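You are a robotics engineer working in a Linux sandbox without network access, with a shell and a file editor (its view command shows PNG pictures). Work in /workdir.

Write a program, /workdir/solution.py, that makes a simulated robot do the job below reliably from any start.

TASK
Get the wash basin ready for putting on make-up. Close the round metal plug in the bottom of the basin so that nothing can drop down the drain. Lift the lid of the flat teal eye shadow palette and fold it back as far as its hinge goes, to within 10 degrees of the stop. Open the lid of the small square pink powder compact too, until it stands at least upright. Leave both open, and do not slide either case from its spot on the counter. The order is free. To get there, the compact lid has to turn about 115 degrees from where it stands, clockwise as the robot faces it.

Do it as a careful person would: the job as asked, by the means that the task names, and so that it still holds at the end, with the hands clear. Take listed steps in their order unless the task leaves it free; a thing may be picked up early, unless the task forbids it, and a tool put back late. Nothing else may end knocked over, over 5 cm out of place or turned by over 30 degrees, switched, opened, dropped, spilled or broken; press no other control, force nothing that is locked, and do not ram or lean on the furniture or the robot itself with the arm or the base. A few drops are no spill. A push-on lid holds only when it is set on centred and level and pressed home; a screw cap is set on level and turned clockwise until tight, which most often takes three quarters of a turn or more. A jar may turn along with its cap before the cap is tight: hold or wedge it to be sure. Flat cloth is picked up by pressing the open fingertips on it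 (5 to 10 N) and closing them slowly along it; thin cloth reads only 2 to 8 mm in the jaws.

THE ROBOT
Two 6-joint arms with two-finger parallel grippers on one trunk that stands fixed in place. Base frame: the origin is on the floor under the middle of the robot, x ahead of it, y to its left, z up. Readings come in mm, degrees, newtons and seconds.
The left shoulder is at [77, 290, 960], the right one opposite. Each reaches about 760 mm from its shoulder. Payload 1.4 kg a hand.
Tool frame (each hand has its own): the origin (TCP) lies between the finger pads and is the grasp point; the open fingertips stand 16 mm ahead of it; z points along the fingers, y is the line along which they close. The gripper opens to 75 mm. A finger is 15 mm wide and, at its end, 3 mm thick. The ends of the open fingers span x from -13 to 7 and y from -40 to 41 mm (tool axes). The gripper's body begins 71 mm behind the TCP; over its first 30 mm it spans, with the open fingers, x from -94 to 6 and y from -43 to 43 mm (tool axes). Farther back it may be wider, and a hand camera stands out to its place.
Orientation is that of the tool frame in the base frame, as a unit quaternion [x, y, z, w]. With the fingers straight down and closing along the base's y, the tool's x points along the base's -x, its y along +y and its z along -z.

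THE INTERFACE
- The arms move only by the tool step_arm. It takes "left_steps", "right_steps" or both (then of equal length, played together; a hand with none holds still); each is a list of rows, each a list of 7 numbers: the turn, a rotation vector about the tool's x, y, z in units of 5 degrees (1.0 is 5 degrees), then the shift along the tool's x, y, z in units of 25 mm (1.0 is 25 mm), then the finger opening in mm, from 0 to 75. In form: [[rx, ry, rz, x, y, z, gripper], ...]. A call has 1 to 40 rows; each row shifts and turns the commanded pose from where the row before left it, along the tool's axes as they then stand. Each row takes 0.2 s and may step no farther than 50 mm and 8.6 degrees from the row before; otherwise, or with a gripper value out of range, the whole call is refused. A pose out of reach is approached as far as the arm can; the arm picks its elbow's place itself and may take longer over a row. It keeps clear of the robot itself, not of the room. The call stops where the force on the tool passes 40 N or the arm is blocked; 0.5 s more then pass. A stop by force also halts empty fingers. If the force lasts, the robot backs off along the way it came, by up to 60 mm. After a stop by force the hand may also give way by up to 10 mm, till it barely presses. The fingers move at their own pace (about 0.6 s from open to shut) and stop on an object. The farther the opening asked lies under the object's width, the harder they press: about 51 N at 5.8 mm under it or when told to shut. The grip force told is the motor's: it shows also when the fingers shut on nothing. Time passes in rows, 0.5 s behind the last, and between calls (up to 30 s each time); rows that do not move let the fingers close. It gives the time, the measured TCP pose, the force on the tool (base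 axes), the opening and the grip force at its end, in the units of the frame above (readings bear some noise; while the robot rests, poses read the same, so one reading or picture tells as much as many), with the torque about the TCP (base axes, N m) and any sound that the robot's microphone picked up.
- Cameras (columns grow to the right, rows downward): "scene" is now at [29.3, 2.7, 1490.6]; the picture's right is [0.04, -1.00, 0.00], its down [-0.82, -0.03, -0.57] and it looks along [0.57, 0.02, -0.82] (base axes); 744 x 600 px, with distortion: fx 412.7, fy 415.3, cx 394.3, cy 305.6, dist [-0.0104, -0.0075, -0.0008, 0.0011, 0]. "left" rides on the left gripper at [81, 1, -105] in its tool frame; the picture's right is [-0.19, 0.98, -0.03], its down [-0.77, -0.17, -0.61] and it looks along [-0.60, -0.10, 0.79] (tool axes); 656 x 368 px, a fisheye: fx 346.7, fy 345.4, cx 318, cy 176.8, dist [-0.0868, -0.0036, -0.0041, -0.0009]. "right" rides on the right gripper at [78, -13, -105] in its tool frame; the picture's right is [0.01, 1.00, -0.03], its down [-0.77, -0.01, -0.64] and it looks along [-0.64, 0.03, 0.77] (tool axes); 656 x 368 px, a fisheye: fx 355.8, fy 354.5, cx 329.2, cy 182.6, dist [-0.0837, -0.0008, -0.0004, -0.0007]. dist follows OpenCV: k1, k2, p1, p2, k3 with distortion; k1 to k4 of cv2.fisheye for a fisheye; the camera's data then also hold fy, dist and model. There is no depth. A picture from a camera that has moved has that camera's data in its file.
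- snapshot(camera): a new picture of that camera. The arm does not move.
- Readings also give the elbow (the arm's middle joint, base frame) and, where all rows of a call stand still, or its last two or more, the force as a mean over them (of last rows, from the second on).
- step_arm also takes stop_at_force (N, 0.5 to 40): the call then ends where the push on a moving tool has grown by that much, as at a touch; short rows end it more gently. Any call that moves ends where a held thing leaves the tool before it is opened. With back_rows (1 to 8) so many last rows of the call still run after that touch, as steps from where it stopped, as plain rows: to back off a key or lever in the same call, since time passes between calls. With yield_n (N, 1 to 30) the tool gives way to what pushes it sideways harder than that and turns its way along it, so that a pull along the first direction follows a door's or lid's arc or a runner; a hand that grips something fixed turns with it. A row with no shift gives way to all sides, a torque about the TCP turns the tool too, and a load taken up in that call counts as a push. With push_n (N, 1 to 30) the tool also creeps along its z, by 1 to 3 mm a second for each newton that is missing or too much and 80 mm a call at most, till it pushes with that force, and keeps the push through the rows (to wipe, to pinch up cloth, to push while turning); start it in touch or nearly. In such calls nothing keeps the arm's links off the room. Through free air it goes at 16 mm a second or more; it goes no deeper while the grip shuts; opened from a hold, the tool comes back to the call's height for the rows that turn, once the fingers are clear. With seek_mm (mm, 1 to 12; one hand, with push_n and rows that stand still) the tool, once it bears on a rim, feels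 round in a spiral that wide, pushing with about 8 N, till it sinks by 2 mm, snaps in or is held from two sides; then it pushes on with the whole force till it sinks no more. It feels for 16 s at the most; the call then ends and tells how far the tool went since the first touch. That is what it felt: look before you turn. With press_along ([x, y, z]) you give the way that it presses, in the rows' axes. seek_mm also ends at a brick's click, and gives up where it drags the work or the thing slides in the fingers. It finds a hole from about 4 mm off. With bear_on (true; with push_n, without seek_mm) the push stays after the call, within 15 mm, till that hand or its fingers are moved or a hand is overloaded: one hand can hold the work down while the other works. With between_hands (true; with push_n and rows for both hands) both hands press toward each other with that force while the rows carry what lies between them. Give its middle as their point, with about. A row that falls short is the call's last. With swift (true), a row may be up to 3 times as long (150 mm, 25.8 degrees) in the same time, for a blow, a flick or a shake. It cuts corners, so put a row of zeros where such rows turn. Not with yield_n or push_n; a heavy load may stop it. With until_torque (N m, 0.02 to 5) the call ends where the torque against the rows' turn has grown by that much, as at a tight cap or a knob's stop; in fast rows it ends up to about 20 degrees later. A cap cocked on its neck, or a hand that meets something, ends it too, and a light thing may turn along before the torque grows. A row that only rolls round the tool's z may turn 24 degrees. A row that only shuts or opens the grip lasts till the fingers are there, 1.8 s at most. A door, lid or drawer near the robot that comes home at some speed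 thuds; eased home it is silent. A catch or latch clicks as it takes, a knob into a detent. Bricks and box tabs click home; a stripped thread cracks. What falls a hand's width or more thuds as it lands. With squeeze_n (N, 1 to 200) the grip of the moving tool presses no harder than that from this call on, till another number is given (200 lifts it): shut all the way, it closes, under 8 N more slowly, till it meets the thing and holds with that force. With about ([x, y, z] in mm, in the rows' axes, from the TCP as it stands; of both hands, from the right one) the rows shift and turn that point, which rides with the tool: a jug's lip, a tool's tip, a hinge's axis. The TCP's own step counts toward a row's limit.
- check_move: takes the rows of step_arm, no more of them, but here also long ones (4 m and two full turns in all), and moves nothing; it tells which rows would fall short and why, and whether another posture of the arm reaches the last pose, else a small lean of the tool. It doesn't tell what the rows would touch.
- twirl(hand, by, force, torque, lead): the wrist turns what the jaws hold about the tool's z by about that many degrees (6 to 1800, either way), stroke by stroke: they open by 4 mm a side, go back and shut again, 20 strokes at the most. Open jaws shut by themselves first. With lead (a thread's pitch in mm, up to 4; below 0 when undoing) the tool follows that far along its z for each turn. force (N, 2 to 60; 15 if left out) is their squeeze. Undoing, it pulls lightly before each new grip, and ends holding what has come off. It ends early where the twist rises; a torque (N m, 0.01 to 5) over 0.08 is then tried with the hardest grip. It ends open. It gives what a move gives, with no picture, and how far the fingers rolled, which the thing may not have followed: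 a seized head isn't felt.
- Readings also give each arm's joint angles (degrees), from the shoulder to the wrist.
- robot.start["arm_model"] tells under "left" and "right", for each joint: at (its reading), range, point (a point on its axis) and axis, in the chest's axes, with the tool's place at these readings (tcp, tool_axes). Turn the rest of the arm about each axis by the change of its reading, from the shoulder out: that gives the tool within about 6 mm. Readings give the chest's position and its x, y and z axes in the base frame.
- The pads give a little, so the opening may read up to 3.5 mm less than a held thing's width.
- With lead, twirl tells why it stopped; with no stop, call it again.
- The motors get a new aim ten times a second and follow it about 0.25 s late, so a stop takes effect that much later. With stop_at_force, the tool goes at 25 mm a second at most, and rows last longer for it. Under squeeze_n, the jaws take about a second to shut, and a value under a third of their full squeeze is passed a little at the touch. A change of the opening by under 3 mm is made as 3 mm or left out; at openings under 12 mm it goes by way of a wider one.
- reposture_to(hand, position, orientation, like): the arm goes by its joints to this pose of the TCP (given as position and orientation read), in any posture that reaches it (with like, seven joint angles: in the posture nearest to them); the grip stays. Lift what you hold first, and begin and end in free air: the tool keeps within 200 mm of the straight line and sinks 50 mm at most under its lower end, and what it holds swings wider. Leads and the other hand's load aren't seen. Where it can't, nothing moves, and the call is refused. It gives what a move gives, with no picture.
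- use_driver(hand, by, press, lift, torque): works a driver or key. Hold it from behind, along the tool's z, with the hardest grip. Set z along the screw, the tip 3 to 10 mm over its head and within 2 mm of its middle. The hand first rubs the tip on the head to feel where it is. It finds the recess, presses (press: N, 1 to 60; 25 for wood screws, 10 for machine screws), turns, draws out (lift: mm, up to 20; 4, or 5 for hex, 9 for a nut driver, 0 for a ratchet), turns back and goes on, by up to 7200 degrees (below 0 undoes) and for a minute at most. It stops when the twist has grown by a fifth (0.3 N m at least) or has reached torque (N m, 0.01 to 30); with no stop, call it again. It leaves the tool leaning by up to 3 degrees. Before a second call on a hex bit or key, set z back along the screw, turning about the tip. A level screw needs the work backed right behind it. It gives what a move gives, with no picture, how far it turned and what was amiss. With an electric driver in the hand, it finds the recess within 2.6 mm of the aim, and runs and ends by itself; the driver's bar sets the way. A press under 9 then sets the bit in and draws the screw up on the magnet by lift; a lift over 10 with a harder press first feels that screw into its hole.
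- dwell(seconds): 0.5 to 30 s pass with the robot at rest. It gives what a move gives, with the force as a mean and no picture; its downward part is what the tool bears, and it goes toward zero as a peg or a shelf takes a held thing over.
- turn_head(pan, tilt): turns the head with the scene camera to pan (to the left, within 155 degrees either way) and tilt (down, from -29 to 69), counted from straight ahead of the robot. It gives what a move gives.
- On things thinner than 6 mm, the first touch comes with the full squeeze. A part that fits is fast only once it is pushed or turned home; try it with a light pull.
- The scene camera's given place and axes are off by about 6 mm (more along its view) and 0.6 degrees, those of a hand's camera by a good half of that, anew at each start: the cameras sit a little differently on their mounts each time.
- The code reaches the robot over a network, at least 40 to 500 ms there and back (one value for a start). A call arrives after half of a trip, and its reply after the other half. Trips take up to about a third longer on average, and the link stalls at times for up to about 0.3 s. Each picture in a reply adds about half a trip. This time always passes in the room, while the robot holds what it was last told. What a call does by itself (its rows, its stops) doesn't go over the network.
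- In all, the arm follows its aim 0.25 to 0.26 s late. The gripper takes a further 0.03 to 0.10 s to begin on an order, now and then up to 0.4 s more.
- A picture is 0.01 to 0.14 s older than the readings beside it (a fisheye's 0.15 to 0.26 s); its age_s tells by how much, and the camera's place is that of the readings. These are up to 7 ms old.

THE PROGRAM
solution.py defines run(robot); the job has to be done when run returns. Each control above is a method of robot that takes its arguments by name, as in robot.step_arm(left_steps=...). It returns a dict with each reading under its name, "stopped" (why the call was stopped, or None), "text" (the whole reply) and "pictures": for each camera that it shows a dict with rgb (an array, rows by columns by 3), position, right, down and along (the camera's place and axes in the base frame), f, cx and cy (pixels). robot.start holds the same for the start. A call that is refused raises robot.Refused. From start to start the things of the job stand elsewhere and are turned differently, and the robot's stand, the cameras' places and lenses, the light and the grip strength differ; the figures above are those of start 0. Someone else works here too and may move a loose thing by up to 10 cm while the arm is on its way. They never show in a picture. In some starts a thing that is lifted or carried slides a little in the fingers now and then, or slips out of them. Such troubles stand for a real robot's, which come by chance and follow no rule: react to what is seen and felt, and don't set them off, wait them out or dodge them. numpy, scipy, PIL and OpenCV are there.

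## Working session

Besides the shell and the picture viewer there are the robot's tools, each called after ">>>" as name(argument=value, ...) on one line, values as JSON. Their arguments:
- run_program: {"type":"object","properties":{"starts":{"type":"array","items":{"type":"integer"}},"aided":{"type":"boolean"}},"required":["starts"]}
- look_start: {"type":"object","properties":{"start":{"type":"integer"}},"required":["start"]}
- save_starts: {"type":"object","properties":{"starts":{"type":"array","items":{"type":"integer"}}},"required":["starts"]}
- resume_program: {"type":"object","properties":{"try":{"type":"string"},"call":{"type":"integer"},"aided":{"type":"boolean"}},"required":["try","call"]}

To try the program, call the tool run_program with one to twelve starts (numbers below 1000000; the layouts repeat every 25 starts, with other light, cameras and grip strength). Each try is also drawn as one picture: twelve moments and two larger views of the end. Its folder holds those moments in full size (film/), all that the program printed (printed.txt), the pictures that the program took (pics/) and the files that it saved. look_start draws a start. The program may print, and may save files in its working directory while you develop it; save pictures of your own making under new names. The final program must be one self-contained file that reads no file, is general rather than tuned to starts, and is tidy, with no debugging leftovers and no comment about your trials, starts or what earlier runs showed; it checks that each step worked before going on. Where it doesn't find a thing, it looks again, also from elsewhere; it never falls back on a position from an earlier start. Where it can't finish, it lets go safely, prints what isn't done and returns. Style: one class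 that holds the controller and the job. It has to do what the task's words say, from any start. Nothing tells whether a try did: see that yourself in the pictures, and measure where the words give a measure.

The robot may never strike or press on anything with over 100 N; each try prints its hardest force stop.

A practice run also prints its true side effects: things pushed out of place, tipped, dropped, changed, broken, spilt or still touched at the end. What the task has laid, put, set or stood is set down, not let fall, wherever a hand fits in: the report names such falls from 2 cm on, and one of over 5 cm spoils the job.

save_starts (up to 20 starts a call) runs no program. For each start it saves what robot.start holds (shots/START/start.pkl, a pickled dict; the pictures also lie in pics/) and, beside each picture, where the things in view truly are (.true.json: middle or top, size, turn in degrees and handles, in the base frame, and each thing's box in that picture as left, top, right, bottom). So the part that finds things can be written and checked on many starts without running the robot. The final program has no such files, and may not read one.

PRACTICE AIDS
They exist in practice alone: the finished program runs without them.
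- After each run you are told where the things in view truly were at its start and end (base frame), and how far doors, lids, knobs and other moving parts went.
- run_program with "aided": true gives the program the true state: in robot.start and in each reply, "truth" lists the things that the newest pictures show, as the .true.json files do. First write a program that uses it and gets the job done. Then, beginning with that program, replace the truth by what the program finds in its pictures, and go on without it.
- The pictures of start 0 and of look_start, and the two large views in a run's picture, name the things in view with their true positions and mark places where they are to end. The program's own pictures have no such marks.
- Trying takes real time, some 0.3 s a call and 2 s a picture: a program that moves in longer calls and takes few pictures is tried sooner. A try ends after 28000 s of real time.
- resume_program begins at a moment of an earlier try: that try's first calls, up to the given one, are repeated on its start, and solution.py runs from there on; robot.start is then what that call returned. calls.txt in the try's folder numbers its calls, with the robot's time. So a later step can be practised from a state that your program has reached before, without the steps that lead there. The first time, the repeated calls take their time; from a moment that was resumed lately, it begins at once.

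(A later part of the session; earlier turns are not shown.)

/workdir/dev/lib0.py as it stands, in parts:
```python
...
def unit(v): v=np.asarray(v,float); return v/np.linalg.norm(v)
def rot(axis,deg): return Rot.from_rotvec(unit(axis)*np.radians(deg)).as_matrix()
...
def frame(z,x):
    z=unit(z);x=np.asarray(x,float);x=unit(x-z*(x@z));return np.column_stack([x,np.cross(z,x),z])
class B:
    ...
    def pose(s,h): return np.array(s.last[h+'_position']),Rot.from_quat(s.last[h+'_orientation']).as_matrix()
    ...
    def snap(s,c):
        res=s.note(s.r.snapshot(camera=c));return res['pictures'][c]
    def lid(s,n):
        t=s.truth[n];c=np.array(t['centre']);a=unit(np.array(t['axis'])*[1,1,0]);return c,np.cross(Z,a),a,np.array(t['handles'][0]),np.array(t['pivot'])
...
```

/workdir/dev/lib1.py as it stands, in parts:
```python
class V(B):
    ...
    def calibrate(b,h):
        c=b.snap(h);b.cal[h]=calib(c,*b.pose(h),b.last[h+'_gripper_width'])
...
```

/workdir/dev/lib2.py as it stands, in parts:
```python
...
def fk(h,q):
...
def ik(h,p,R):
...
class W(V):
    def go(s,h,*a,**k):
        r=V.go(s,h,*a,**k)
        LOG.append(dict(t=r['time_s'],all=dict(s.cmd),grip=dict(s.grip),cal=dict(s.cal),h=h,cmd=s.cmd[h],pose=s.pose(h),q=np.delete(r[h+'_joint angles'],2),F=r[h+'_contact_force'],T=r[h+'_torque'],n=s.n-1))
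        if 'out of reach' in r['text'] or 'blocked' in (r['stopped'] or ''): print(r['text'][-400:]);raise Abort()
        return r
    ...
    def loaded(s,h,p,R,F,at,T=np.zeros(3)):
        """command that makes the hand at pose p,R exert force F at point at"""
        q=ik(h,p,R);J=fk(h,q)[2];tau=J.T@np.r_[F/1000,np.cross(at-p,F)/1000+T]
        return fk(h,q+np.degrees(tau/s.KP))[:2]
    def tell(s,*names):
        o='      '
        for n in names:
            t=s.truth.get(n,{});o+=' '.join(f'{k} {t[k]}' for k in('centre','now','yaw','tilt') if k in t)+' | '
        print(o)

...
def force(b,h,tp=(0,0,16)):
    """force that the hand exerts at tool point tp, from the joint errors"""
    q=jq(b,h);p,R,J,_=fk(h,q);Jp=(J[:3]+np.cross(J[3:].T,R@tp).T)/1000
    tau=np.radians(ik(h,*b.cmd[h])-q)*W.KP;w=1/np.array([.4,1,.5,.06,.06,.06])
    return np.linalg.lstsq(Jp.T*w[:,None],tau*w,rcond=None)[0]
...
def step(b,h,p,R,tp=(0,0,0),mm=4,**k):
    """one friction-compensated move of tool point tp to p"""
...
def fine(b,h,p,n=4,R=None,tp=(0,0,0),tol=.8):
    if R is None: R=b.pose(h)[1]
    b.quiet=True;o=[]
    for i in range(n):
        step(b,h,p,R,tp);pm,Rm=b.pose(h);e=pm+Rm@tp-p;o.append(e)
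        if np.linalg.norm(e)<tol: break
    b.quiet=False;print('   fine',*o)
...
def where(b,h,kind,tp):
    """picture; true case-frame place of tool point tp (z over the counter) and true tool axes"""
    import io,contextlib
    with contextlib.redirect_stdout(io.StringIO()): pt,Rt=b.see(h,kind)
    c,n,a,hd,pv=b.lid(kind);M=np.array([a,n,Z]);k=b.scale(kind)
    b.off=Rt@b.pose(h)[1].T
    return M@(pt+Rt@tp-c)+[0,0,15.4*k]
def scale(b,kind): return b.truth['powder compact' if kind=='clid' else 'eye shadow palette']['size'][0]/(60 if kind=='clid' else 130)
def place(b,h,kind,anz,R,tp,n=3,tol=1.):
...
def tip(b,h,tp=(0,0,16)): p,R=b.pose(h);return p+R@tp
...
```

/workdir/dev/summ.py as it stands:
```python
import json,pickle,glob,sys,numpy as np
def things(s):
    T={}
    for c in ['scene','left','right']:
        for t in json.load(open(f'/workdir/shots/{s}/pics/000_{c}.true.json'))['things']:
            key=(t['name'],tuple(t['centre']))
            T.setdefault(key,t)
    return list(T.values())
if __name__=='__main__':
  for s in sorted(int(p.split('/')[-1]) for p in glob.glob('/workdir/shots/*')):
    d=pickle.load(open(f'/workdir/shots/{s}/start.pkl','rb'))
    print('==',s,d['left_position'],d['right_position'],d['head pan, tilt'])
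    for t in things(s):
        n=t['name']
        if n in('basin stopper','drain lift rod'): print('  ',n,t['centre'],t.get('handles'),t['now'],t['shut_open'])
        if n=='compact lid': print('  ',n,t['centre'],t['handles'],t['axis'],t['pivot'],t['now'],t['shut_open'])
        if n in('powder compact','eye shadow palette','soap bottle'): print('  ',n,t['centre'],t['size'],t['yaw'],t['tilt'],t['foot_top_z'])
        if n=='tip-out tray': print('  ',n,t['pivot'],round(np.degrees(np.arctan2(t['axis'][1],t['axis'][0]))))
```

View /workdir/dev/t.png

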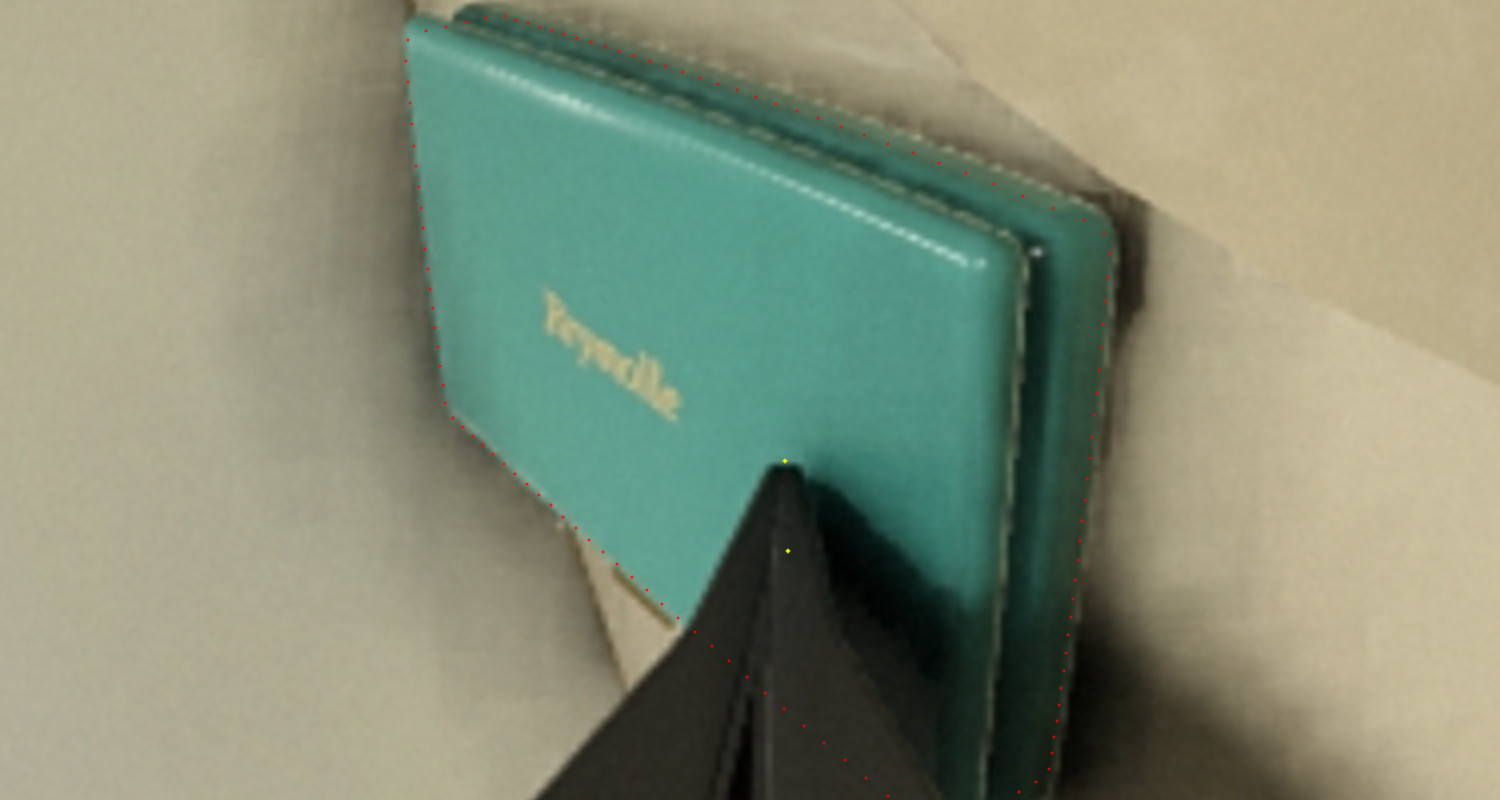

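```bash
cd /workdir; cat > dev/e13.py <<'E'
def job(b):
    h='left';K='plid';b.snap(h)
    c,n,a,hd,pv=b.lid(K);rad=unit((c-[60,300,0])*[1,1,0]);s=-np.sign(a@rad);m=-s*a
    z=unit(m*np.sin(np.radians(45))-Z*np.cos(np.radians(45)))
    R=frame(z,-n);tp=np.array([0,0,16]);b.where(h,K,tp);R=b.off.T@R
    p0=b.tip(h)
    b.fine(h,p0+Z*8,1,R,tp);b.fine(h,p0+Z*8-m*35,1,R,tp);b.fine(h,p0-Z*4.5-m*35,3,R,tp)
    M=np.array([m,n,Z])
    def line(): print(b.n-1,M@(b.tip(h)-p0),b.where(h,K,tp),M@b.force(h,tp),M@(b.lid(K)[0]-c),b.truth[K]['now'])
    for d in range(32,0,-2):
        b.quiet=True;b.step(h,p0-Z*4.5-m*d,R,tp);line()
        if m@(b.lid(K)[0]-c)>.9: break
    for i in range(1,12):
        b.step(h,p0-Z*(4.5+i)-m*(d-.8*i),R,tp);line()
        if b.force(h,tp)[2]<-3: break
E
dev/mk e13 036 13
```

```text
(no output)
```

>>> resume_program(try="036_start17", call=13, aided=true)

```text
start 17: the program ran to its end; ended at 36 s after 19 calls; force stops 0; side effects: palette/lid is still touched; picture: runs/037_start17/film.png
truly, at the start (base frame, mm): basin stopper middle [489.0, 391.0, 705.0], slid to 14.0 (shut 0.0, open 14.0); compact lid middle [364.0, 652.0, 817.0], turned to -0.0 degrees (shut 0.0, open 115.0); compact lid middle [334.0, 196.0, 818.0], turned to -0.0 degrees (shut 0.0, open 115.0); powder compact middle [335.0, 196.0, 808.0], turned -96.0 degrees; tip-out tray middle [285.0, 423.0, 669.0], turned to -0.0 degrees (shut 0.0, open 40.0); eye shadow palette middle [364.0, 652.0, 808.0], turned -118.0 degrees; hot basin tap middle [641.0, 424.0, 851.0], turned to 0.0 degrees (shut 0.0, open 120.0); cold basin tap middle [644.0, 314.0, 851.0], turned to 0.0 degrees (shut 0.0, open 120.0); drain lift rod middle [660.0, 369.0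, 874.0], slid to -0.0 (shut 0.0, open 20.0); small rubber duck middle [654.0, 244.0, 1063.0], turned -118.0 degrees; soap pump middle [639.0, 196.0, 977.0], slid to -0.0 (shut 0.0, open 12.0); fan switch middle [258.0, 714.0, 1198.0], turned to -0.0 degrees (shut 0.0, open 50.0); soap bottle middle [637.0, 188.0, 879.0], turned -131.0 degrees; bathroom light switch middle [207.0, 712.0, 1207.0], turned to 50.0 degrees (shut 0.0, open 50.0); toothbrush middle [684.0, 281.0, 1134.0], turned 2.0 degrees; bath soap box middle [667.0, 177.0, 1059.0], turned -88.0 degrees
truly, at the end (base frame, mm): basin stopper middle [489.0, 391.0, 705.0], slid to 14.0 (shut 0.0, open 14.0); compact lid middle [367.0, 656.0, 817.0], turned to -0.0 degrees (shut 0.0, open 115.0); compact lid middle [334.0, 196.0, 818.0], turned to -0.0 degrees (shut 0.0, open 115.0); eye shadow palette middle [367.0, 656.0, 808.0], turned -118.0 degrees; tip-out tray middle [285.0, 423.0, 669.0], turned to -0.0 degrees (shut 0.0, open 40.0); powder compact middle [335.0, 196.0, 808.0], turned -96.0 degrees; hot basin tap middle [641.0, 424.0, 851.0], turned to 0.0 degrees (shut 0.0, open 120.0); fan switch middle [258.0, 714.0, 1198.0], turned to -0.0 degrees (shut 0.0, open 50.0); drain lift rod middle [660.0, 369.0, 874.0], slid to -0.0 (shut 0.0, open 20.0); soap pump middle [639.0, 196.0, 977.0], slid to -0.0 (shut 0.0, open 12.0); cold basin tap middle [644.0, 314.0, 851.0], turned to 0.0 degrees (shut 0.0, open 120.0); bathroom light switch middle [207.0, 712.0, 1207.0], turned to 50.0 degrees (shut 0.0, open 50.0); soap bottle middle [637.0, 188.0, 879.0], turned -131.0 degrees; bath soap box middle [667.0, 177.0, 1059.0], turned -88.0 degrees; flush lever middle [505.0, -209.0, 689.0], turned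 to -0.0 degrees (shut 0.0, open 32.0); small rubber duck middle [654.0, 244.0, 1063.0], turned -118.0 degrees
truly, parts that move: basin stopper slides from 0 (shut) to 14 (open) mm: 14 at the start, 14 to 14 on the way, 14 at the end; compact lid turns from 0 (shut) to 115 (open) degrees: -0 at the start, -0 to -0 on the way, -0 at the end; compact lid turns from 0 (shut) to 115 (open) degrees: -0 at the start, -0 to -0 on the way, -0 at the end; tip-out tray turns from 0 (shut) to 40 (open) degrees: -0 at the start, -0 to -0 on the way, -0 at the end; hot basin tap turns from 0 (shut) to 120 (open) degrees: 0 at the start, 0 to 0 on the way, 0 at the end; cold basin tap turns from 0 (shut) to 120 (open) degrees: 0 at the start, 0 to 0 on the way, 0 at the end; drain lift rod slides from 0 (shut) to 20 (open) mm: -0 at the start, -0 to -0 on the way, -0 at the end; soap pump slides from 0 (shut) to 12 (open) mm: -0 at the start, -0 to -0 on the way, -0 at the end
   fine [ 0.7 -0.3  0.2]
   fine [0.7 2.8 4.3]
   fine [ 0.5 -2.4 -2.9] [-1.5  0.  -0.6] [-0.2 -1.  -1.9]
8 [-31.5   1.1  -4.1] [-80.   -1.7  21.1] [ 2.9 -1.  -3. ] [0. 0. 0.] -0.0
10 [-30.3  -0.1  -4.1] [-78.7  -3.5  21.3] [ 1.5 -0.6 -1.5] [0. 0. 0.] -0.0
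12 [-26.8  -0.6  -3.1] [-75.1  -4.   22.2] [ 1.4 -0.5 -1.6] [0.9 0.5 0. ] -0.0
14 [-26.   -0.4  -3.1] [-75.2  -4.6  22.3] [ 2.7 -0.8 -3.1] [0.9 0.5 0. ] -0.0
16 [-24.8   0.2  -5.5] [-76.   -4.3  20.2] [ 3.6 -0.9 -3.5] [2.2 0.1 0. ] -0.0
18 [-24.   -0.2  -5.2] [-75.4  -4.5  20. ] [ 4.3 -1.2 -4.5] [3.1 0.5 0. ] -0.0
```

```bash
cd /workdir; cat > dev/e14.py <<'E'
def job(b):
    h='left';K='plid';b.snap(h)
    c,n,a,hd,pv=b.lid(K);rad=unit((c-[60,300,0])*[1,1,0]);s=-np.sign(a@rad);m=-s*a;tp=np.array([0,0,16])
    p0=np.array([344.6,623.8,825.]);M=np.array([m,n,Z]);b.quiet=True
    def line(): print(b.n-1,M@(b.tip(h)-p0),b.where(h,K,tp),ik(h,*b.cmd[h])-b.q(h),M@(b.lid(K)[0]-c),b.truth[K]['now'])
    for i in range(14):
        b.go(h,b.cmd[h][0]+m*.9-Z*.9,mm=.3);line()
E
dev/mk e14 037 $(tail -1 runs/037*/calls.txt | cut -d' ' -f1); tail -1 runs/037*/calls.txt
```

```text
32 35.9 s snapshot
```

>>> resume_program(try="037_start17", call=32, aided=true)

```text
start 17: the program ran to its end; ended at 64 s after 29 calls; force stops 1, the hardest at 40 N; side effects: the hand isn't clear of palette/lid; picture: runs/038_start17/film.png
truly, at the start (base frame, mm): basin stopper middle [489.0, 391.0, 705.0], slid to 14.0 (shut 0.0, open 14.0); compact lid middle [364.0, 652.0, 817.0], turned to -0.0 degrees (shut 0.0, open 115.0); compact lid middle [334.0, 196.0, 818.0], turned to -0.0 degrees (shut 0.0, open 115.0); powder compact middle [335.0, 196.0, 808.0], turned -96.0 degrees; tip-out tray middle [285.0, 423.0, 669.0], turned to -0.0 degrees (shut 0.0, open 40.0); eye shadow palette middle [364.0, 652.0, 808.0], turned -118.0 degrees; hot basin tap middle [641.0, 424.0, 851.0], turned to 0.0 degrees (shut 0.0, open 120.0); cold basin tap middle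 [644.0, 314.0, 851.0], turned to 0.0 degrees (shut 0.0, open 120.0); drain lift rod middle [660.0, 369.0, 874.0], slid to -0.0 (shut 0.0, open 20.0); small rubber duck middle [654.0, 244.0, 1063.0], turned -118.0 degrees; soap pump middle [639.0, 196.0, 977.0], slid to -0.0 (shut 0.0, open 12.0); fan switch middle [258.0, 714.0, 1198.0], turned to -0.0 degrees (shut 0.0, open 50.0); soap bottle middle [637.0, 188.0, 879.0], turned -131.0 degrees; bathroom light switch middle [207.0, 712.0, 1207.0], turned to 50.0 degrees (shut 0.0, open 50.0); toothbrush middle [684.0, 281.0, 1134.0], turned 2.0 degrees; bath soap box middle [667.0, 177.0, 1059.0], turned -88.0 degrees
truly, at the end (base frame, mm): basin stopper middle [489.0, 391.0, 705.0], slid to 14.0 (shut 0.0, open 14.0); compact lid middle [380.0, 659.0, 817.0], turned to -0.0 degrees (shut 0.0, open 115.0); compact lid middle [334.0, 196.0, 818.0], turned to -0.0 degrees (shut 0.0, open 115.0); eye shadow palette middle [380.0, 659.0, 808.0], turned -124.0 degrees; tip-out tray middle [285.0, 423.0, 669.0], turned to -0.0 degrees (shut 0.0, open 40.0); powder compact middle [335.0, 196.0, 808.0], turned -96.0 degrees; hot basin tap middle [641.0, 424.0, 851.0], turned to 0.0 degrees (shut 0.0, open 120.0); drain lift rod middle [660.0, 369.0, 874.0], slid to -0.0 (shut 0.0, open 20.0); fan switch middle [258.0, 714.0, 1198.0], turned to -0.0 degrees (shut 0.0, open 50.0); soap pump middle [639.0, 196.0, 977.0], slid to -0.0 (shut 0.0, open 12.0); cold basin tap middle [644.0, 314.0, 851.0], turned to 0.0 degrees (shut 0.0, open 120.0); soap bottle middle [637.0, 188.0, 879.0], turned -131.0 degrees; bathroom light switch middle [207.0, 712.0, 1207.0], turned to 50.0 degrees (shut 0.0, open 50.0); bath soap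 box middle [667.0, 177.0, 1059.0], turned -88.0 degrees; flush lever middle [505.0, -209.0, 689.0], turned to -0.0 degrees (shut 0.0, open 32.0); small rubber duck middle [654.0, 244.0, 1063.0], turned -118.0 degrees
truly, parts that move: basin stopper slides from 0 (shut) to 14 (open) mm: 14 at the start, 14 to 14 on the way, 14 at the end; compact lid turns from 0 (shut) to 115 (open) degrees: -0 at the start, -0 to -0 on the way, -0 at the end; compact lid turns from 0 (shut) to 115 (open) degrees: -0 at the start, -0 to -0 on the way, -0 at the end; tip-out tray turns from 0 (shut) to 40 (open) degrees: -0 at the start, -0 to -0 on the way, -0 at the end; hot basin tap turns from 0 (shut) to 120 (open) degrees: 0 at the start, 0 to 0 on the way, 0 at the end; cold basin tap turns from 0 (shut) to 120 (open) degrees: 0 at the start, 0 to 0 on the way, 0 at the end; drain lift rod slides from 0 (shut) to 20 (open) mm: -0 at the start, -0 to -0 on the way, -0 at the end; soap pump slides from 0 (shut) to 12 (open) mm: -0 at the start, -0 to -0 on the way, -0 at the end
 -0. ] [ 2.7 -0.8  0. ] -0.0
12 [-19.   -1.2  -9.1] [-74.9  -4.9  16.2] [-0.1  0.4 -0.8  0.7  0.4 -0.1] [ 3.6 -2.6  0. ] -0.0
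14 [-18.7  -1.5  -9.6] [-74.7  -4.9  16. ] [-0.2  0.7 -0.7  0.3  0.3 -0.1] [ 3.6 -2.6  0. ] -0.0
16 [-18.3  -1.2  -9.5] [-74.8  -4.9  16. ] [-0.2  1.  -0.8  0.1  0.4  0. ] [ 5. -3.  0.] -0.0
18 [-18.1  -1.3  -9.8] [-74.6  -4.9  15.9] [-0.2  1.3 -0.9 -0.   0.4 -0. ] [ 5. -3.  0.] -0.0
20 [-18.   -1.3 -10. ] [-74.6  -4.9  16. ] [-0.2  1.6 -1.1 -0.3  0.4 -0. ] [ 5. -3.  0.] -0.0
22 [-17.6  -1.5  -9.8] [-74.5  -4.8  15.9] [-0.2  1.8 -1.3 -0.3  0.5 -0. ] [ 5. -3.  0.] -0.0
24 [-16.   -3.2  -9.3] [-77.   -6.6  15.8] [-0.  -0.  -0.1  0.1 -0.   0. ] [  8.8 -10.1   0. ] -0.0
26 [-15.9  -2.8  -9.5] [-77.   -6.7  15.7] [-0.1  0.3 -0.3 -0.  -0.1  0. ] [  8.8 -10.1   0. ] -0.0
28 [-16.4  -3.  -11.2] [-78.   -5.8  13.7] [-0.1  0.4 -0.4 -0.2 -0.2 -0. ] [  8.8 -10.1   0. ] -0.0
```

```bash
cd /workdir; cat > dev/e15.py <<'E'
def job(b):
    h='right';K='clid'
    c,n,a,hd,pv=b.lid(K);rad=unit((c-[60,-300,0])*[1,1,0]);print(c,n,a,rad)
    m=max([n,-n,a,-a],key=lambda v:v@rad);print('m.n',m@n)
    R=frame(m*.5-Z,-m);tp=np.array([6,0,16.])
    b.go(h,c+Z*60,R);b.calibrate(h)
    b.place(h,K,[0,0,40],R,tp,n=1);b.go(h,g=14)
    b.place(h,K,[0,0,23],R,tp,n=2)
    p,R=b.pose(h)
    for i in range(2):
        b.go(h,way=[b.loaded(h,p-Z*4*(1-i),R,-Z*4,p+R@tp)]*3,mm=3);p[2]=b.pose(h)[0][2]
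    print(b.tip(h,tp),b.where(h,K,tp),b.force(h,tp),np.degrees(Rot.from_matrix(b.off).as_rotvec()))
    b.go(h,p+Z*20,R);b.go(h,g=75);print(b.tip(h,tp),b.where(h,K,tp))
E
dev/mk e15
```

```text
(no output)
```

>>> run_program(starts=[20], aided=true)

```text
start 20: the program ran to its end; ended at 22 s after 20 calls; force stops 0; side effects: none; picture: runs/039_start20/film.png
truly, at the start (base frame, mm): basin stopper middle [558.0, -75.0, 695.0], slid to 14.0 (shut 0.0, open 14.0); compact lid middle [651.0, 222.0, 808.0], turned to -0.0 degrees (shut 0.0, open 115.0); compact lid middle [282.0, -99.0, 806.0], turned to -0.0 degrees (shut 0.0, open 115.0); bath soap box middle [509.0, -349.0, 1049.0], turned -138.0 degrees; soap pump middle [473.0, -282.0, 967.0], slid to -0.0 (shut 0.0, open 12.0); soap bottle middle [467.0, -286.0, 869.0], turned -173.0 degrees; small rubber duck middle [551.0, -296.0, 1053.0], turned -168.0 degrees; sprayer trigger middle [232.0, -472.0, 679.0], turned to -0.0 degrees (shut 0.0, open 9.0); framed picture middle [111.0, -728.0, 915.0], turned -138.0 degrees; bidet sprayer middle [263.0, -492.0, 659.0], turned 132.0 degrees; body lotion bottle middle [68.0, -667.0, 834.0], turned -150.0 degrees; flush lever middle [108.0, -474.0, 679.0], turned to -0.0 degrees (shut 0.0, open 32.0); tip-out tray middle [452.0, 101.0, 659.0], turned to -0.0 degrees (shut 0.0, open 40.0); eye shadow palette middle [651.0, 222.0, 798.0], turned 173.0 degrees; powder compact middle [282.0, -100.0, 797.0], turned 129.0 degrees; toothbrush middle [599.0, -296.0, 1124.0], turned -48.0 degrees
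truly, at the end (base frame, mm): basin stopper middle [558.0, -75.0, 695.0], slid to 14.0 (shut 0.0, open 14.0); compact lid middle [651.0, 222.0, 808.0], turned to -0.0 degrees (shut 0.0, open 115.0); compact lid middle [282.0, -99.0, 806.0], turned to -0.0 degrees (shut 0.0, open 115.0); powder compact middle [282.0, -100.0, 797.0], turned 129.0 degrees; soap bottle middle [467.0, -286.0, 869.0], turned -173.0 degrees; soap pump middle [473.0, -282.0, 967.0], slid to -0.0 (shut 0.0, open 12.0); tip-out tray middle [452.0, 101.0, 659.0], turned to -0.0 degrees (shut 0.0, open 40.0); cold basin tap middle [599.0, -245.0, 841.0], turned to 0.0 degrees (shut 0.0, open 120.0); eye shadow palette middle [651.0, 222.0, 798.0], turned 173.0 degrees; bathroom light switch middle [623.0, 347.0, 1197.0], turned to 50.0 degrees (shut 0.0, open 50.0); toilet roll middle [343.0, -315.0, 528.0], turned 132.0 degrees; drain lift rod middle [651.0, -220.0, 864.0], slid to -0.0 (shut 0.0, open 20.0); small rubber duck middle [551.0, -296.0, 1053.0], turned -168.0 degrees; bath soap box middle [509.0, -349.0, 1049.0], turned -138.0 degrees; fan switch middle [658.0, 308.0, 1188.0], turned to -0.0 degrees (shut 0.0, open 50.0); hot basin tap middle [681.0, -171.0, 841.0], turned to 0.0 degrees (shut 0.0, open 120.0)
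truly, parts that move: basin stopper slides from 0 (shut) to 14 (open) mm: 14 at the start, 14 to 14 on the way, 14 at the end; compact lid turns from 0 (shut) to 115 (open) degrees: -0 at the start, -0 to -0 on the way, -0 at the end; compact lid turns from 0 (shut) to 115 (open) degrees: -0 at the start, -0 to -0 on the way, -0 at the end; soap pump slides from 0 (shut) to 12 (open) mm: -0 at the start, -0 to -0 on the way, -0 at the end; sprayer trigger turns from 0 (shut) to 9 (open) degrees: -0 at the start, -0 to -0 on the way, -0 at the end; flush lever turns from 0 (shut) to 32 (open) degrees: -0 at the start, -0 to -0 on the way, -0 at the end; tip-out tray turns from 0 (shut) to 40 (open) degrees: -0 at the start, -0 to -0 on the way, -0 at the end; cold basin tap turns from 0 (shut) to 120 (open) degrees: 0 at the start, 0 to 0 on the way, 0 at the end
66.6] err [-1.2 -1.4  0.6] [ 0.2 -0.3  0.3] F [-0.7, -3.6, 1.6] g 74.9 None
calib [-0.2 -0.1 -1.9] [-0. -0.  0.] [-0.1 -0.   0.1  0.1]
6 placed [ 0.   1.5 37.4] want [ 0.  0. 40.] rot [ 0.3 -0.6 -0.5]
7  t 9.1 p [ 285.6 -106.1  840.4] err [-2.3 -0.8 -0.7] [-0.3  0.1  0. ] F [-1.9, -1.1, -0.8] g 14.0 None
14 placed [ 0.7 -0.6 22.7] want [ 0.  0. 23.] rot [0.4 0.2 0.1]
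15  t 18.2 p [ 281.6 -110.   821.3] err [5.1 5.  6.8] [ 1.1 -1.4  0.2] F [1.1, -0.1, 5.0] g 14.0 None
16  t 19.4 p [ 281.7 -110.1  821.3] err [5.2 4.9 7. ] [ 1.1 -1.4  0.2] F [1.1, 0.7, 5.7] g 14.0 None
[ 281.2 -110.   804.2] [ 0.9 -4.1 18.5] [ 0.4  0.5 -5. ] [ 2.6 -6.   0.7]
18  t 20.6 p [ 281.2 -111.1  836.4] err [-3.3 -3.1 -4.9] [-0.6  0.8  0.2] F [-2.1, -1.2, -1.8] g 14.0 None
19  t 21.9 p [ 282.1 -109.7  838.2] err [-2.4 -1.7 -3.1] [-0.4  0.5  0.1] F [0.0, 0.4, -0.7] g 74.9 None
[ 281.6 -109.6  821.1] [ 1.  -3.6 34.7]
```

```bash
cd /workdir; head -2 runs/039*/printed.txt; cat >> dev/lib2.py <<'E'
def twist(b,h,K,tp,axis,angs,P,T=0.,extra=np.zeros(3),Tx=np.zeros(3)):
    """turn about the tool point tp while pressing down with P"""
    p,R=b.pose(h);at=p+R@tp;b.quiet=True;a0=0;c0=b.lid(K)[0];base='powder compact' if K=='clid' else 'eye shadow palette'
    for an in angs:
        way=[]
        for x in np.linspace(a0,an,max(2,int(abs(an-a0)/2.5)+1))[1:]:
            R1=rot(axis,x)@R;way.append(b.loaded(h,at-R1@tp,R1,-Z*P+extra,at,unit(axis)*T*np.sign(an-a0)+Tx))
        r=b.go(h,way=way,mm=15,deg=4);b.snap(h);a0=an
        q=b.q(h);J=fk(h,q)[2];tau=np.radians(ik(h,*b.cmd[h])-q)*b.KP
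        print(b.n-1,an,'got',np.degrees(Rot.from_matrix(b.pose(h)[1]@R.T).as_rotvec())@unit(axis)//.1/10,b.tip(h,tp)-at,b.force(h,tp),'g',r[h+'_gripper_width'],'lid',b.truth[K]['now'],'tilt',b.truth[base]['tilt'],b.lid(K)[0]-c0,'click' in r['text'],r['stopped'] or '')
    b.quiet=False
W.twist=twist
E
cat > dev/e16.py <<'E'
def job(b):
    h='right';K='clid';b.snap(h)
    c,n,a,hd,pv=b.lid(K);rad=unit((c-[60,-300,0])*[1,1,0])
    m=max([n,-n,a,-a],key=lambda v:v@rad);ax=np.cross(m,Z);k=b.scale(K)
    for t0,z,angs in((20,11.4*k+1,(0,5,10,15,20,25)),(42,6.5,(0,-8,-16,-24,-32))):
        R=frame(m*np.tan(np.radians(t0))-Z,-m);tp=np.array([.5,0,16.])
        b.place(h,K,[0,12,z],R,tp,n=3,tol=.7)
        b.go(h,g=0,squeeze_n=200);print(b.where(h,K,tp))
        b.twist(h,K,tp,ax,angs,14,.4)
        b.cmd[h]=b.cmd[h];p,R=b.pose(h);b.go(h,p,R);b.go(h,g=75)
        if b.truth[K]['now']>2: break
E
dev/mk e16 039 20
```

```text
[282. -99. 806.] [ 0.8  0.6 -0. ] [ 0.6 -0.8  0. ] [0.7 0.7 0. ]
m.n 0.9999999999999998
```

>>> resume_program(try="039_start20", call=20, aided=true)

```text
start 20: the program ran to its end; ended at 37 s after 18 calls; force stops 0; side effects: compact is still touched; compact/lid is still touched; picture: runs/040_start20/film.png
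truly, at the start (base frame, mm): basin stopper middle [558.0, -75.0, 695.0], slid to 14.0 (shut 0.0, open 14.0); compact lid middle [651.0, 222.0, 808.0], turned to -0.0 degrees (shut 0.0, open 115.0); compact lid middle [282.0, -99.0, 806.0], turned to -0.0 degrees (shut 0.0, open 115.0); bath soap box middle [509.0, -349.0, 1049.0], turned -138.0 degrees; soap pump middle [473.0, -282.0, 967.0], slid to -0.0 (shut 0.0, open 12.0); soap bottle middle [467.0, -286.0, 869.0], turned -173.0 degrees; small rubber duck middle [551.0, -296.0, 1053.0], turned -168.0 degrees; sprayer trigger middle [232.0, -472.0, 679.0], turned to -0.0 degrees (shut 0.0, open 9.0); framed picture middle [111.0, -728.0, 915.0], turned -138.0 degrees; bidet sprayer middle [263.0, -492.0, 659.0], turned 132.0 degrees; body lotion bottle middle [68.0, -667.0, 834.0], turned -150.0 degrees; flush lever middle [108.0, -474.0, 679.0], turned to -0.0 degrees (shut 0.0, open 32.0); tip-out tray middle [452.0, 101.0, 659.0], turned to -0.0 degrees (shut 0.0, open 40.0); eye shadow palette middle [651.0, 222.0, 798.0], turned 173.0 degrees; powder compact middle [282.0, -100.0, 797.0], turned 129.0 degrees; toothbrush middle [599.0, -296.0, 1124.0], turned -48.0 degrees
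truly, at the end (base frame, mm): basin stopper middle [558.0, -75.0, 695.0], slid to 14.0 (shut 0.0, open 14.0); compact lid middle [651.0, 222.0, 808.0], turned to -0.0 degrees (shut 0.0, open 115.0); compact lid middle [282.0, -100.0, 807.0], turned to 0.1 degrees (shut 0.0, open 115.0); powder compact middle [282.0, -101.0, 798.0], turned 128.0 degrees; soap bottle middle [467.0, -286.0, 869.0], turned -173.0 degrees; tip-out tray middle [452.0, 101.0, 659.0], turned to -0.0 degrees (shut 0.0, open 40.0); soap pump middle [473.0, -282.0, 967.0], slid to -0.0 (shut 0.0, open 12.0); cold basin tap middle [599.0, -245.0, 841.0], turned to 0.0 degrees (shut 0.0, open 120.0); toilet roll middle [343.0, -315.0, 528.0], turned 132.0 degrees; eye shadow palette middle [651.0, 222.0, 798.0], turned 173.0 degrees; bathroom light switch middle [623.0, 347.0, 1197.0], turned to 50.0 degrees (shut 0.0, open 50.0); drain lift rod middle [651.0, -220.0, 864.0], slid to -0.0 (shut 0.0, open 20.0); fan switch middle [658.0, 308.0, 1188.0], turned to -0.0 degrees (shut 0.0, open 50.0); hot basin tap middle [681.0, -171.0, 841.0], turned to 0.0 degrees (shut 0.0, open 120.0); sprayer trigger middle [232.0, -472.0, 679.0], turned to -0.0 degrees (shut 0.0, open 9.0); small rubber duck middle [551.0, -296.0, 1053.0], turned -168.0 degrees
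truly, parts that move: basin stopper slides from 0 (shut) to 14 (open) mm: 14 at the start, 14 to 14 on the way, 14 at the end; compact lid turns from 0 (shut) to 115 (open) degrees: -0 at the start, -0 to -0 on the way, -0 at the end; compact lid turns from 0 (shut) to 115 (open) degrees: -0 at the start, -0 to 0.1 on the way, 0.1 at the end; soap pump slides from 0 (shut) to 12 (open) mm: -0 at the start, -0 to -0 on the way, -0 at the end; sprayer trigger turns from 0 (shut) to 9 (open) degrees: -0 at the start, -0 to -0 on the way, -0 at the end; flush lever turns from 0 (shut) to 32 (open) degrees: -0 at the start, -0 to -0 on the way, -0 at the end; tip-out tray turns from 0 (shut) to 40 (open) degrees: -0 at the start, -0 to -0 on the way, -0 at the end; cold basin tap turns from 0 (shut) to 120 (open) degrees: 0 at the start, 0 to 0 on the way, 0 at the end
.4 -0.1]
8  t 29.9 p [ 290.8 -103.5  813.9] err [-1.6 -0.3  0.6] [0.1 0.  0.1] F [-1.5, 0.3, 0.0] g 54.2 None
[-0.1 12.2 11. ]
11 0 got -0.3 [-0.9 -0.9 -0.6] [ -0.    0.1 -13.9] g 54.2 lid -0.0 tilt 0 [0. 0. 0.] False 
13 5 got 4.3 [-0.3 -0.2 -2.2] [  1.4   1.2 -15.6] g 54.6 lid 0.0 tilt 0 [0. 0. 0.] False 
15 10 got 9.5 [ 0.3 -0.5 -3.9] [  0.7   0.4 -12.5] g 54.6 lid 0.1 tilt 0 [0. 0. 0.] False 
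17 15 got 13.8 [ 0.6 -0.6 -4.9] [  1.4   1.2 -15.3] g 54.6 lid 0.1 tilt 1 [0. 0. 1.] False 
1, 0.0, 142.3, 3.5, 89.9, 2.1]
right_elbow: [99.9, -266.0, 1221.8]
right hand out of reach, approached as far as the arm can: row 1 (row 1: the arm would meet the robot's body; short by 5.0 mm and 2.0 degrees)
right joints allow a turn about the tool's z of: [120.0, -60.0]
chest position: [0.1, -0.1, 960.2]
chest axes: [[1.0, 0.0, 0.0], [0.0, 1.0, 0.0], [0.0, 0.0, 1.0]]
head pan, tilt: [0.0, 55.7]
ABORT
```

```bash
cd /workdir; dev/last
```

```text
7 placed [-0.  12.4 11.1] want [ 0.  12.  11.4] rot [ 0.8 -0.4 -0.1]
8  t 29.9 p [ 290.8 -103.5  813.9] err [-1.6 -0.3  0.6] [0.1 0.  0.1] F [-1.5, 0.3, 0.0] g 54.2 None
[-0.1 12.2 11. ]
11 0 got -0.3 [-0.9 -0.9 -0.6] [ -0.    0.1 -13.9] g 54.2 lid -0.0 tilt 0 [0. 0. 0.] False 
13 5 got 4.3 [-0.3 -0.2 -2.2] [  1.4   1.2 -15.6] g 54.6 lid 0.0 tilt 0 [0. 0. 0.] False 
15 10 got 9.5 [ 0.3 -0.5 -3.9] [  0.7   0.4 -12.5] g 54.6 lid 0.1 tilt 0 [0. 0. 0.] False 
17 15 got 13.8 [ 0.6 -0.6 -4.9] [  1.4   1.2 -15.3] g 54.6 lid 0.1 tilt 1 [0. 0. 1.] False 
1, 0.0, 142.3, 3.5, 89.9, 2.1]
right_elbow: [99.9, -266.0, 1221.8]
right hand out of reach, approached as far as the arm can: row 1 (row 1: the arm would meet the robot's body; short by 5.0 mm and 2.0 degrees)
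right joints allow a turn about the tool's z of: [120.0, -60.0]
chest position: [0.1, -0.1, 960.2]
chest axes: [[1.0, 0.0, 0.0], [0.0, 1.0, 0.0], [0.0, 0.0, 1.0]]
head pan, tilt: [0.0, 55.7]
ABORT
runs/040_start20 38 37.3 s step_arm
```

```bash
cd /workdir
cat > dev/e17.py <<'E'
def job(b):
    h='right';K='clid';b.snap(h)
    c,n,a,hd,pv=b.lid(K);k=b.scale(K)
    m=unit(n+a);R=frame(m*.3-Z,-m);tp=np.array([0,0,16.])
    b.go(h,b.cmd[h][0]-m*30,R,g=44)
    b.place(h,K,[-30*k+5,-27.5*k+5,25],R,tp,n=1)
    b.place(h,K,[-30*k+5,-27.5*k+5,10],R,tp,n=2)
    for f in(8,200):
        b.go(h,g=0,squeeze_n=f);b.go(h);print(b.where(h,K,tp));b.tell(K)
E
dev/mk e17 039 20
```

```text
(no output)
```

>>> resume_program(try="039_start20", call=20, aided=true)

```text
start 20: the program ran to its end; ended at 43 s after 19 calls; force stops 1, the hardest at 44 N; side effects: the hand isn't clear of compact/lid; picture: runs/041_start20/film.png
truly, at the start (base frame, mm): basin stopper middle [558.0, -75.0, 695.0], slid to 14.0 (shut 0.0, open 14.0); compact lid middle [651.0, 222.0, 808.0], turned to -0.0 degrees (shut 0.0, open 115.0); compact lid middle [282.0, -99.0, 806.0], turned to -0.0 degrees (shut 0.0, open 115.0); bath soap box middle [509.0, -349.0, 1049.0], turned -138.0 degrees; soap pump middle [473.0, -282.0, 967.0], slid to -0.0 (shut 0.0, open 12.0); soap bottle middle [467.0, -286.0, 869.0], turned -173.0 degrees; small rubber duck middle [551.0, -296.0, 1053.0], turned -168.0 degrees; sprayer trigger middle [232.0, -472.0, 679.0], turned to -0.0 degrees (shut 0.0, open 9.0); framed picture middle [111.0, -728.0, 915.0], turned -138.0 degrees; bidet sprayer middle [263.0, -492.0, 659.0], turned 132.0 degrees; body lotion bottle middle [68.0, -667.0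, 834.0], turned -150.0 degrees; flush lever middle [108.0, -474.0, 679.0], turned to -0.0 degrees (shut 0.0, open 32.0); tip-out tray middle [452.0, 101.0, 659.0], turned to -0.0 degrees (shut 0.0, open 40.0); eye shadow palette middle [651.0, 222.0, 798.0], turned 173.0 degrees; powder compact middle [282.0, -100.0, 797.0], turned 129.0 degrees; toothbrush middle [599.0, -296.0, 1124.0], turned -48.0 degrees
truly, at the end (base frame, mm): basin stopper middle [558.0, -75.0, 695.0], slid to 14.0 (shut 0.0, open 14.0); compact lid middle [651.0, 222.0, 808.0], turned to -0.0 degrees (shut 0.0, open 115.0); compact lid middle [322.0, -108.0, 806.0], turned to -0.0 degrees (shut 0.0, open 115.0); powder compact middle [322.0, -108.0, 797.0], turned 124.0 degrees; soap bottle middle [467.0, -286.0, 869.0], turned -173.0 degrees; tip-out tray middle [452.0, 101.0, 659.0], turned to -0.0 degrees (shut 0.0, open 40.0); soap pump middle [473.0, -282.0, 967.0], slid to -0.0 (shut 0.0, open 12.0); toilet roll middle [343.0, -315.0, 528.0], turned 132.0 degrees; eye shadow palette middle [651.0, 222.0, 798.0], turned 173.0 degrees; cold basin tap middle [599.0, -245.0, 841.0], turned to 0.0 degrees (shut 0.0, open 120.0); bathroom light switch middle [623.0, 347.0, 1197.0], turned to 50.0 degrees (shut 0.0, open 50.0); fan switch middle [658.0, 308.0, 1188.0], turned to -0.0 degrees (shut 0.0, open 50.0); sprayer trigger middle [232.0, -472.0, 679.0], turned to -0.0 degrees (shut 0.0, open 9.0); bidet sprayer middle [263.0, -492.0, 659.0], turned 132.0 degrees; drain lift rod middle [651.0, -220.0, 864.0], slid to -0.0 (shut 0.0, open 20.0); small rubber duck middle [551.0, -296.0, 1053.0], turned -168.0 degrees
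truly, parts that move: basin stopper slides from 0 (shut) to 14 (open) mm: 14 at the start, 14 to 14 on the way, 14 at the end; compact lid turns from 0 (shut) to 115 (open) degrees: -0 at the start, -0 to -0 on the way, -0 at the end; compact lid turns from 0 (shut) to 115 (open) degrees: -0 at the start, -0 to -0 on the way, -0 at the end; soap pump slides from 0 (shut) to 12 (open) mm: -0 at the start, -0 to -0 on the way, -0 at the end; sprayer trigger turns from 0 (shut) to 9 (open) degrees: -0 at the start, -0 to -0 on the way, -0 at the end; flush lever turns from 0 (shut) to 32 (open) degrees: -0 at the start, -0 to -0 on the way, -0 at the end; tip-out tray turns from 0 (shut) to 40 (open) degrees: -0 at the start, -0 to -0 on the way, -0 at the end; cold basin tap turns from 0 (shut) to 120 (open) degrees: 0 at the start, 0 to 0 on the way, 0 at the end
d its limit at 44 N (the readings are from after the stop); the commanded pose is now the measured one
   TEXT stops so far: 1, the hardest at 44 N
   TEXT stopped in row 1 (right hand): the force on the tool passed its limit at 44 N (the readings are from after the stop); the commanded pose is now the measured one
15  t 40.8 p [ 256.4 -106.6  807.4] err [ 0.3  0.8 -0.3] [ 0.2 -0.1 -0.2] F [0.4, 0.4, -0.1] g 0.0 None
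   TEXT stops so far: 1, the hardest at 44 N
[-46.3 -50.2   6.3]
      centre [322.0, -108.0, 806.0] now -0.0 | 
17  t 42.0 p [ 256.4 -106.6  807.4] err [ 0.3  0.8 -0.3] [ 0.2 -0.1 -0.2] F [0.7, 0.9, 0.4] g 0.0 None
   TEXT stops so far: 1, the hardest at 44 N
18  t 42.9 p [ 256.4 -106.6  807.4] err [ 0.3  0.8 -0.3] [ 0.2 -0.1 -0.2] F [-0.4, 1.1, 1.1] g 0.0 None
   TEXT stops so far: 1, the hardest at 44 N
[-46.4 -50.    5.8]
      centre [322.0, -108.0, 806.0] now -0.0 |
```

```bash
cd /workdir; dev/last | head -5; python - <<'E'
import sys;sys.path.insert(0,'dev')
from summ import *
for s in range(25):
    T=things(s);st=np.array([t for t in T if t['name']=='basin stopper'][0]['centre']);tr=[t for t in T if t['name']=='tip-out tray'][0]
    yaw=np.degrees(np.arctan2(tr['axis'][1],tr['axis'][0]))+90;o=f'{s:2d} yaw{yaw:4.0f} plug {st[:2].astype(int)}'
    for l in sorted([t for t in T if t['name']=='compact lid'],key=lambda t:t['centre'][1]):
        c=np.array(l['centre']);n=np.array(l['handles'][0])-c;k='P' if np.linalg.norm(n)>33.5 else 'c'
        o+=f' | {k} {c[:2].astype(int)}'
        for sy in([-300,300] if k=='c' else [300]):
            r=(c-[60,sy,0])[:2];o+=f' r{np.linalg.norm(r):.0f},{np.degrees(np.arctan2(r[0]*n[1]-r[1]*n[0],r@n[:2])):.0f}'
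    print(o)
E
```

```text
2  t 24.5 p [ 253.7 -106.5  841.2] err [-1.  -1.7 -0.1] [0.  0.1 0.3] F [1.4, -0.5, -0.1] g 44.1 None
6 placed [-24.7 -18.2  24.1] want [-22.5 -20.2  25. ] rot [-0.6 -0.3 -0. ]
13 placed [-24.9 -18.6  19.2] want [-22.5 -20.2  10. ] rot [-0.7 -0.5 -0.1]
14  t 38.1 p [ 256.1 -107.4  807.7] err [ 5.1  6.6 13.8] [ 0.9 -1.5  1.4] F [-0.2, -0.5, 0.9] g 33.6 stopped in row 1 (right hand): the force on the tool passed its limit at 44 N (the readings are from after th
   TEXT stops so far: 1, the hardest at 44 N
 0 yaw -51 plug [ 588 -122] | c [321 -78] r343,-125 r459,-29 | P [731 101] r700,134
 1 yaw  -3 plug [518 348] | c [339 135] r517,59 r324,147 | P [343 608] r418,-13
 2 yaw   6 plug [694 194] | c [527 -69] r521,-44 r595,21 | P [591 437] r548,129
 3 yaw  -3 plug [691 -33] | c [ 493 -217] r441,156 r674,-143 | P [635 243] r578,-166
 4 yaw -41 plug [586  -1] | c [320 -63] r352,-137 r447,-40 | P [631 307] r571,57
 5 yaw -43 plug [613 -42] | c [317 -76] r341,174 r455,-89 | P [751 192] r699,-179
 6 yaw  -3 plug [532 342] | c [438 104] r553,-64 r426,11 | P [513 607] r547,48
 7 yaw -51 plug [560 -61] | c [ 348 -160] r320,-78 r543,6 | P [650 217] r596,108
 8 yaw -39 plug [593  -1] | c [ 432 -170] r394,-149 r599,-78 | P [683 240] r626,-60
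 9 yaw -51 plug [623 -96] | c [ 380 -108] r373,-179 r519,-97 | P [729 208] r675,-47
10 yaw -47 plug [619 -71] | c [ 364 -104] r362,105 r506,-169 | P [701 201] r649,115
11 yaw   3 plug [495 409] | c [473 177] r631,-32 r431,34 | P [454 684] r550,28
12 yaw -39 plug [627  -5] | c [ 433 -132] r409,175 r571,-112 | P [675 276] r615,-61
13 yaw -47 plug [592 -40] | c [ 363 -113] r356,106 r512,-168 | P [680 248] r622,49
14 yaw -43 plug [608 -11] | c [ 405 -129] r385,80 r551,157
15 yaw -48 plug [ 636 -109] | c [ 369 -129] r353,-121 r529,-38 | P [730 193] r678,66
16 yaw -45 plug [576 -60] | c [ 348 -150] r325,-130 r534,-45 | P [758 151] r714,64
17 yaw   2 plug [489 391] | c [334 196] r567,113 r293,-165 | P [364 652] r465,103
18 yaw -47 plug [552 -23] | c [314 -96] r326,129 r470,-135
19 yaw -46 plug [610 -15] | c [383 -98] r381,-78 r513,4 | P [673 304] r613,54
20 yaw -48 plug [558 -75] | c [282 -99] r299,-5 r457,98 | P [651 222] r596,90
21 yaw  -6 plug [555 357] | c [351 160] r544,-140 r323,-56 | P [491 619] r536,-5
22 yaw  -2 plug [503 380] | c [385 144] r550,92 r361,171 | P [483 661] r556,58
23 yaw  -5 plug [700  42] | c [ 705 -204] r652,-116 r819,-69 | P [638 289] r578,-161
24 yaw -39 plug [623 -31] | c [371 -82] r380,-118 r493,-32 | P [766 190] r715,25
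```

```bash
cd /workdir; cat > dev/e17.py <<'E'
def job(b):
    h='right';K='clid'
    c,n,a,hd,pv=b.lid(K);k=b.scale(K);rad=unit((c-[60,-300,0])*[1,1,0])
    sa,sn=-np.sign(a@rad),-np.sign(n@rad)
    m=-unit(sn*n+sa*a);R=frame(m*.2-Z,-m);tp=np.array([0,0,16.]);b.quiet=True
    b.go(h,c+Z*60-m*25,R);b.calibrate(h);b.go(h,g=46)
    for z in(28,8): b.place(h,K,[sa*(30*k-6),sn*(27.5*k-6),z],R,tp,n=2)
    for f in(8,200):
        b.go(h,g=0,squeeze_n=f);b.go(h);print(b.where(h,K,tp));b.tell(K)
E
dev/mk e17
```

```text
(no output)
```

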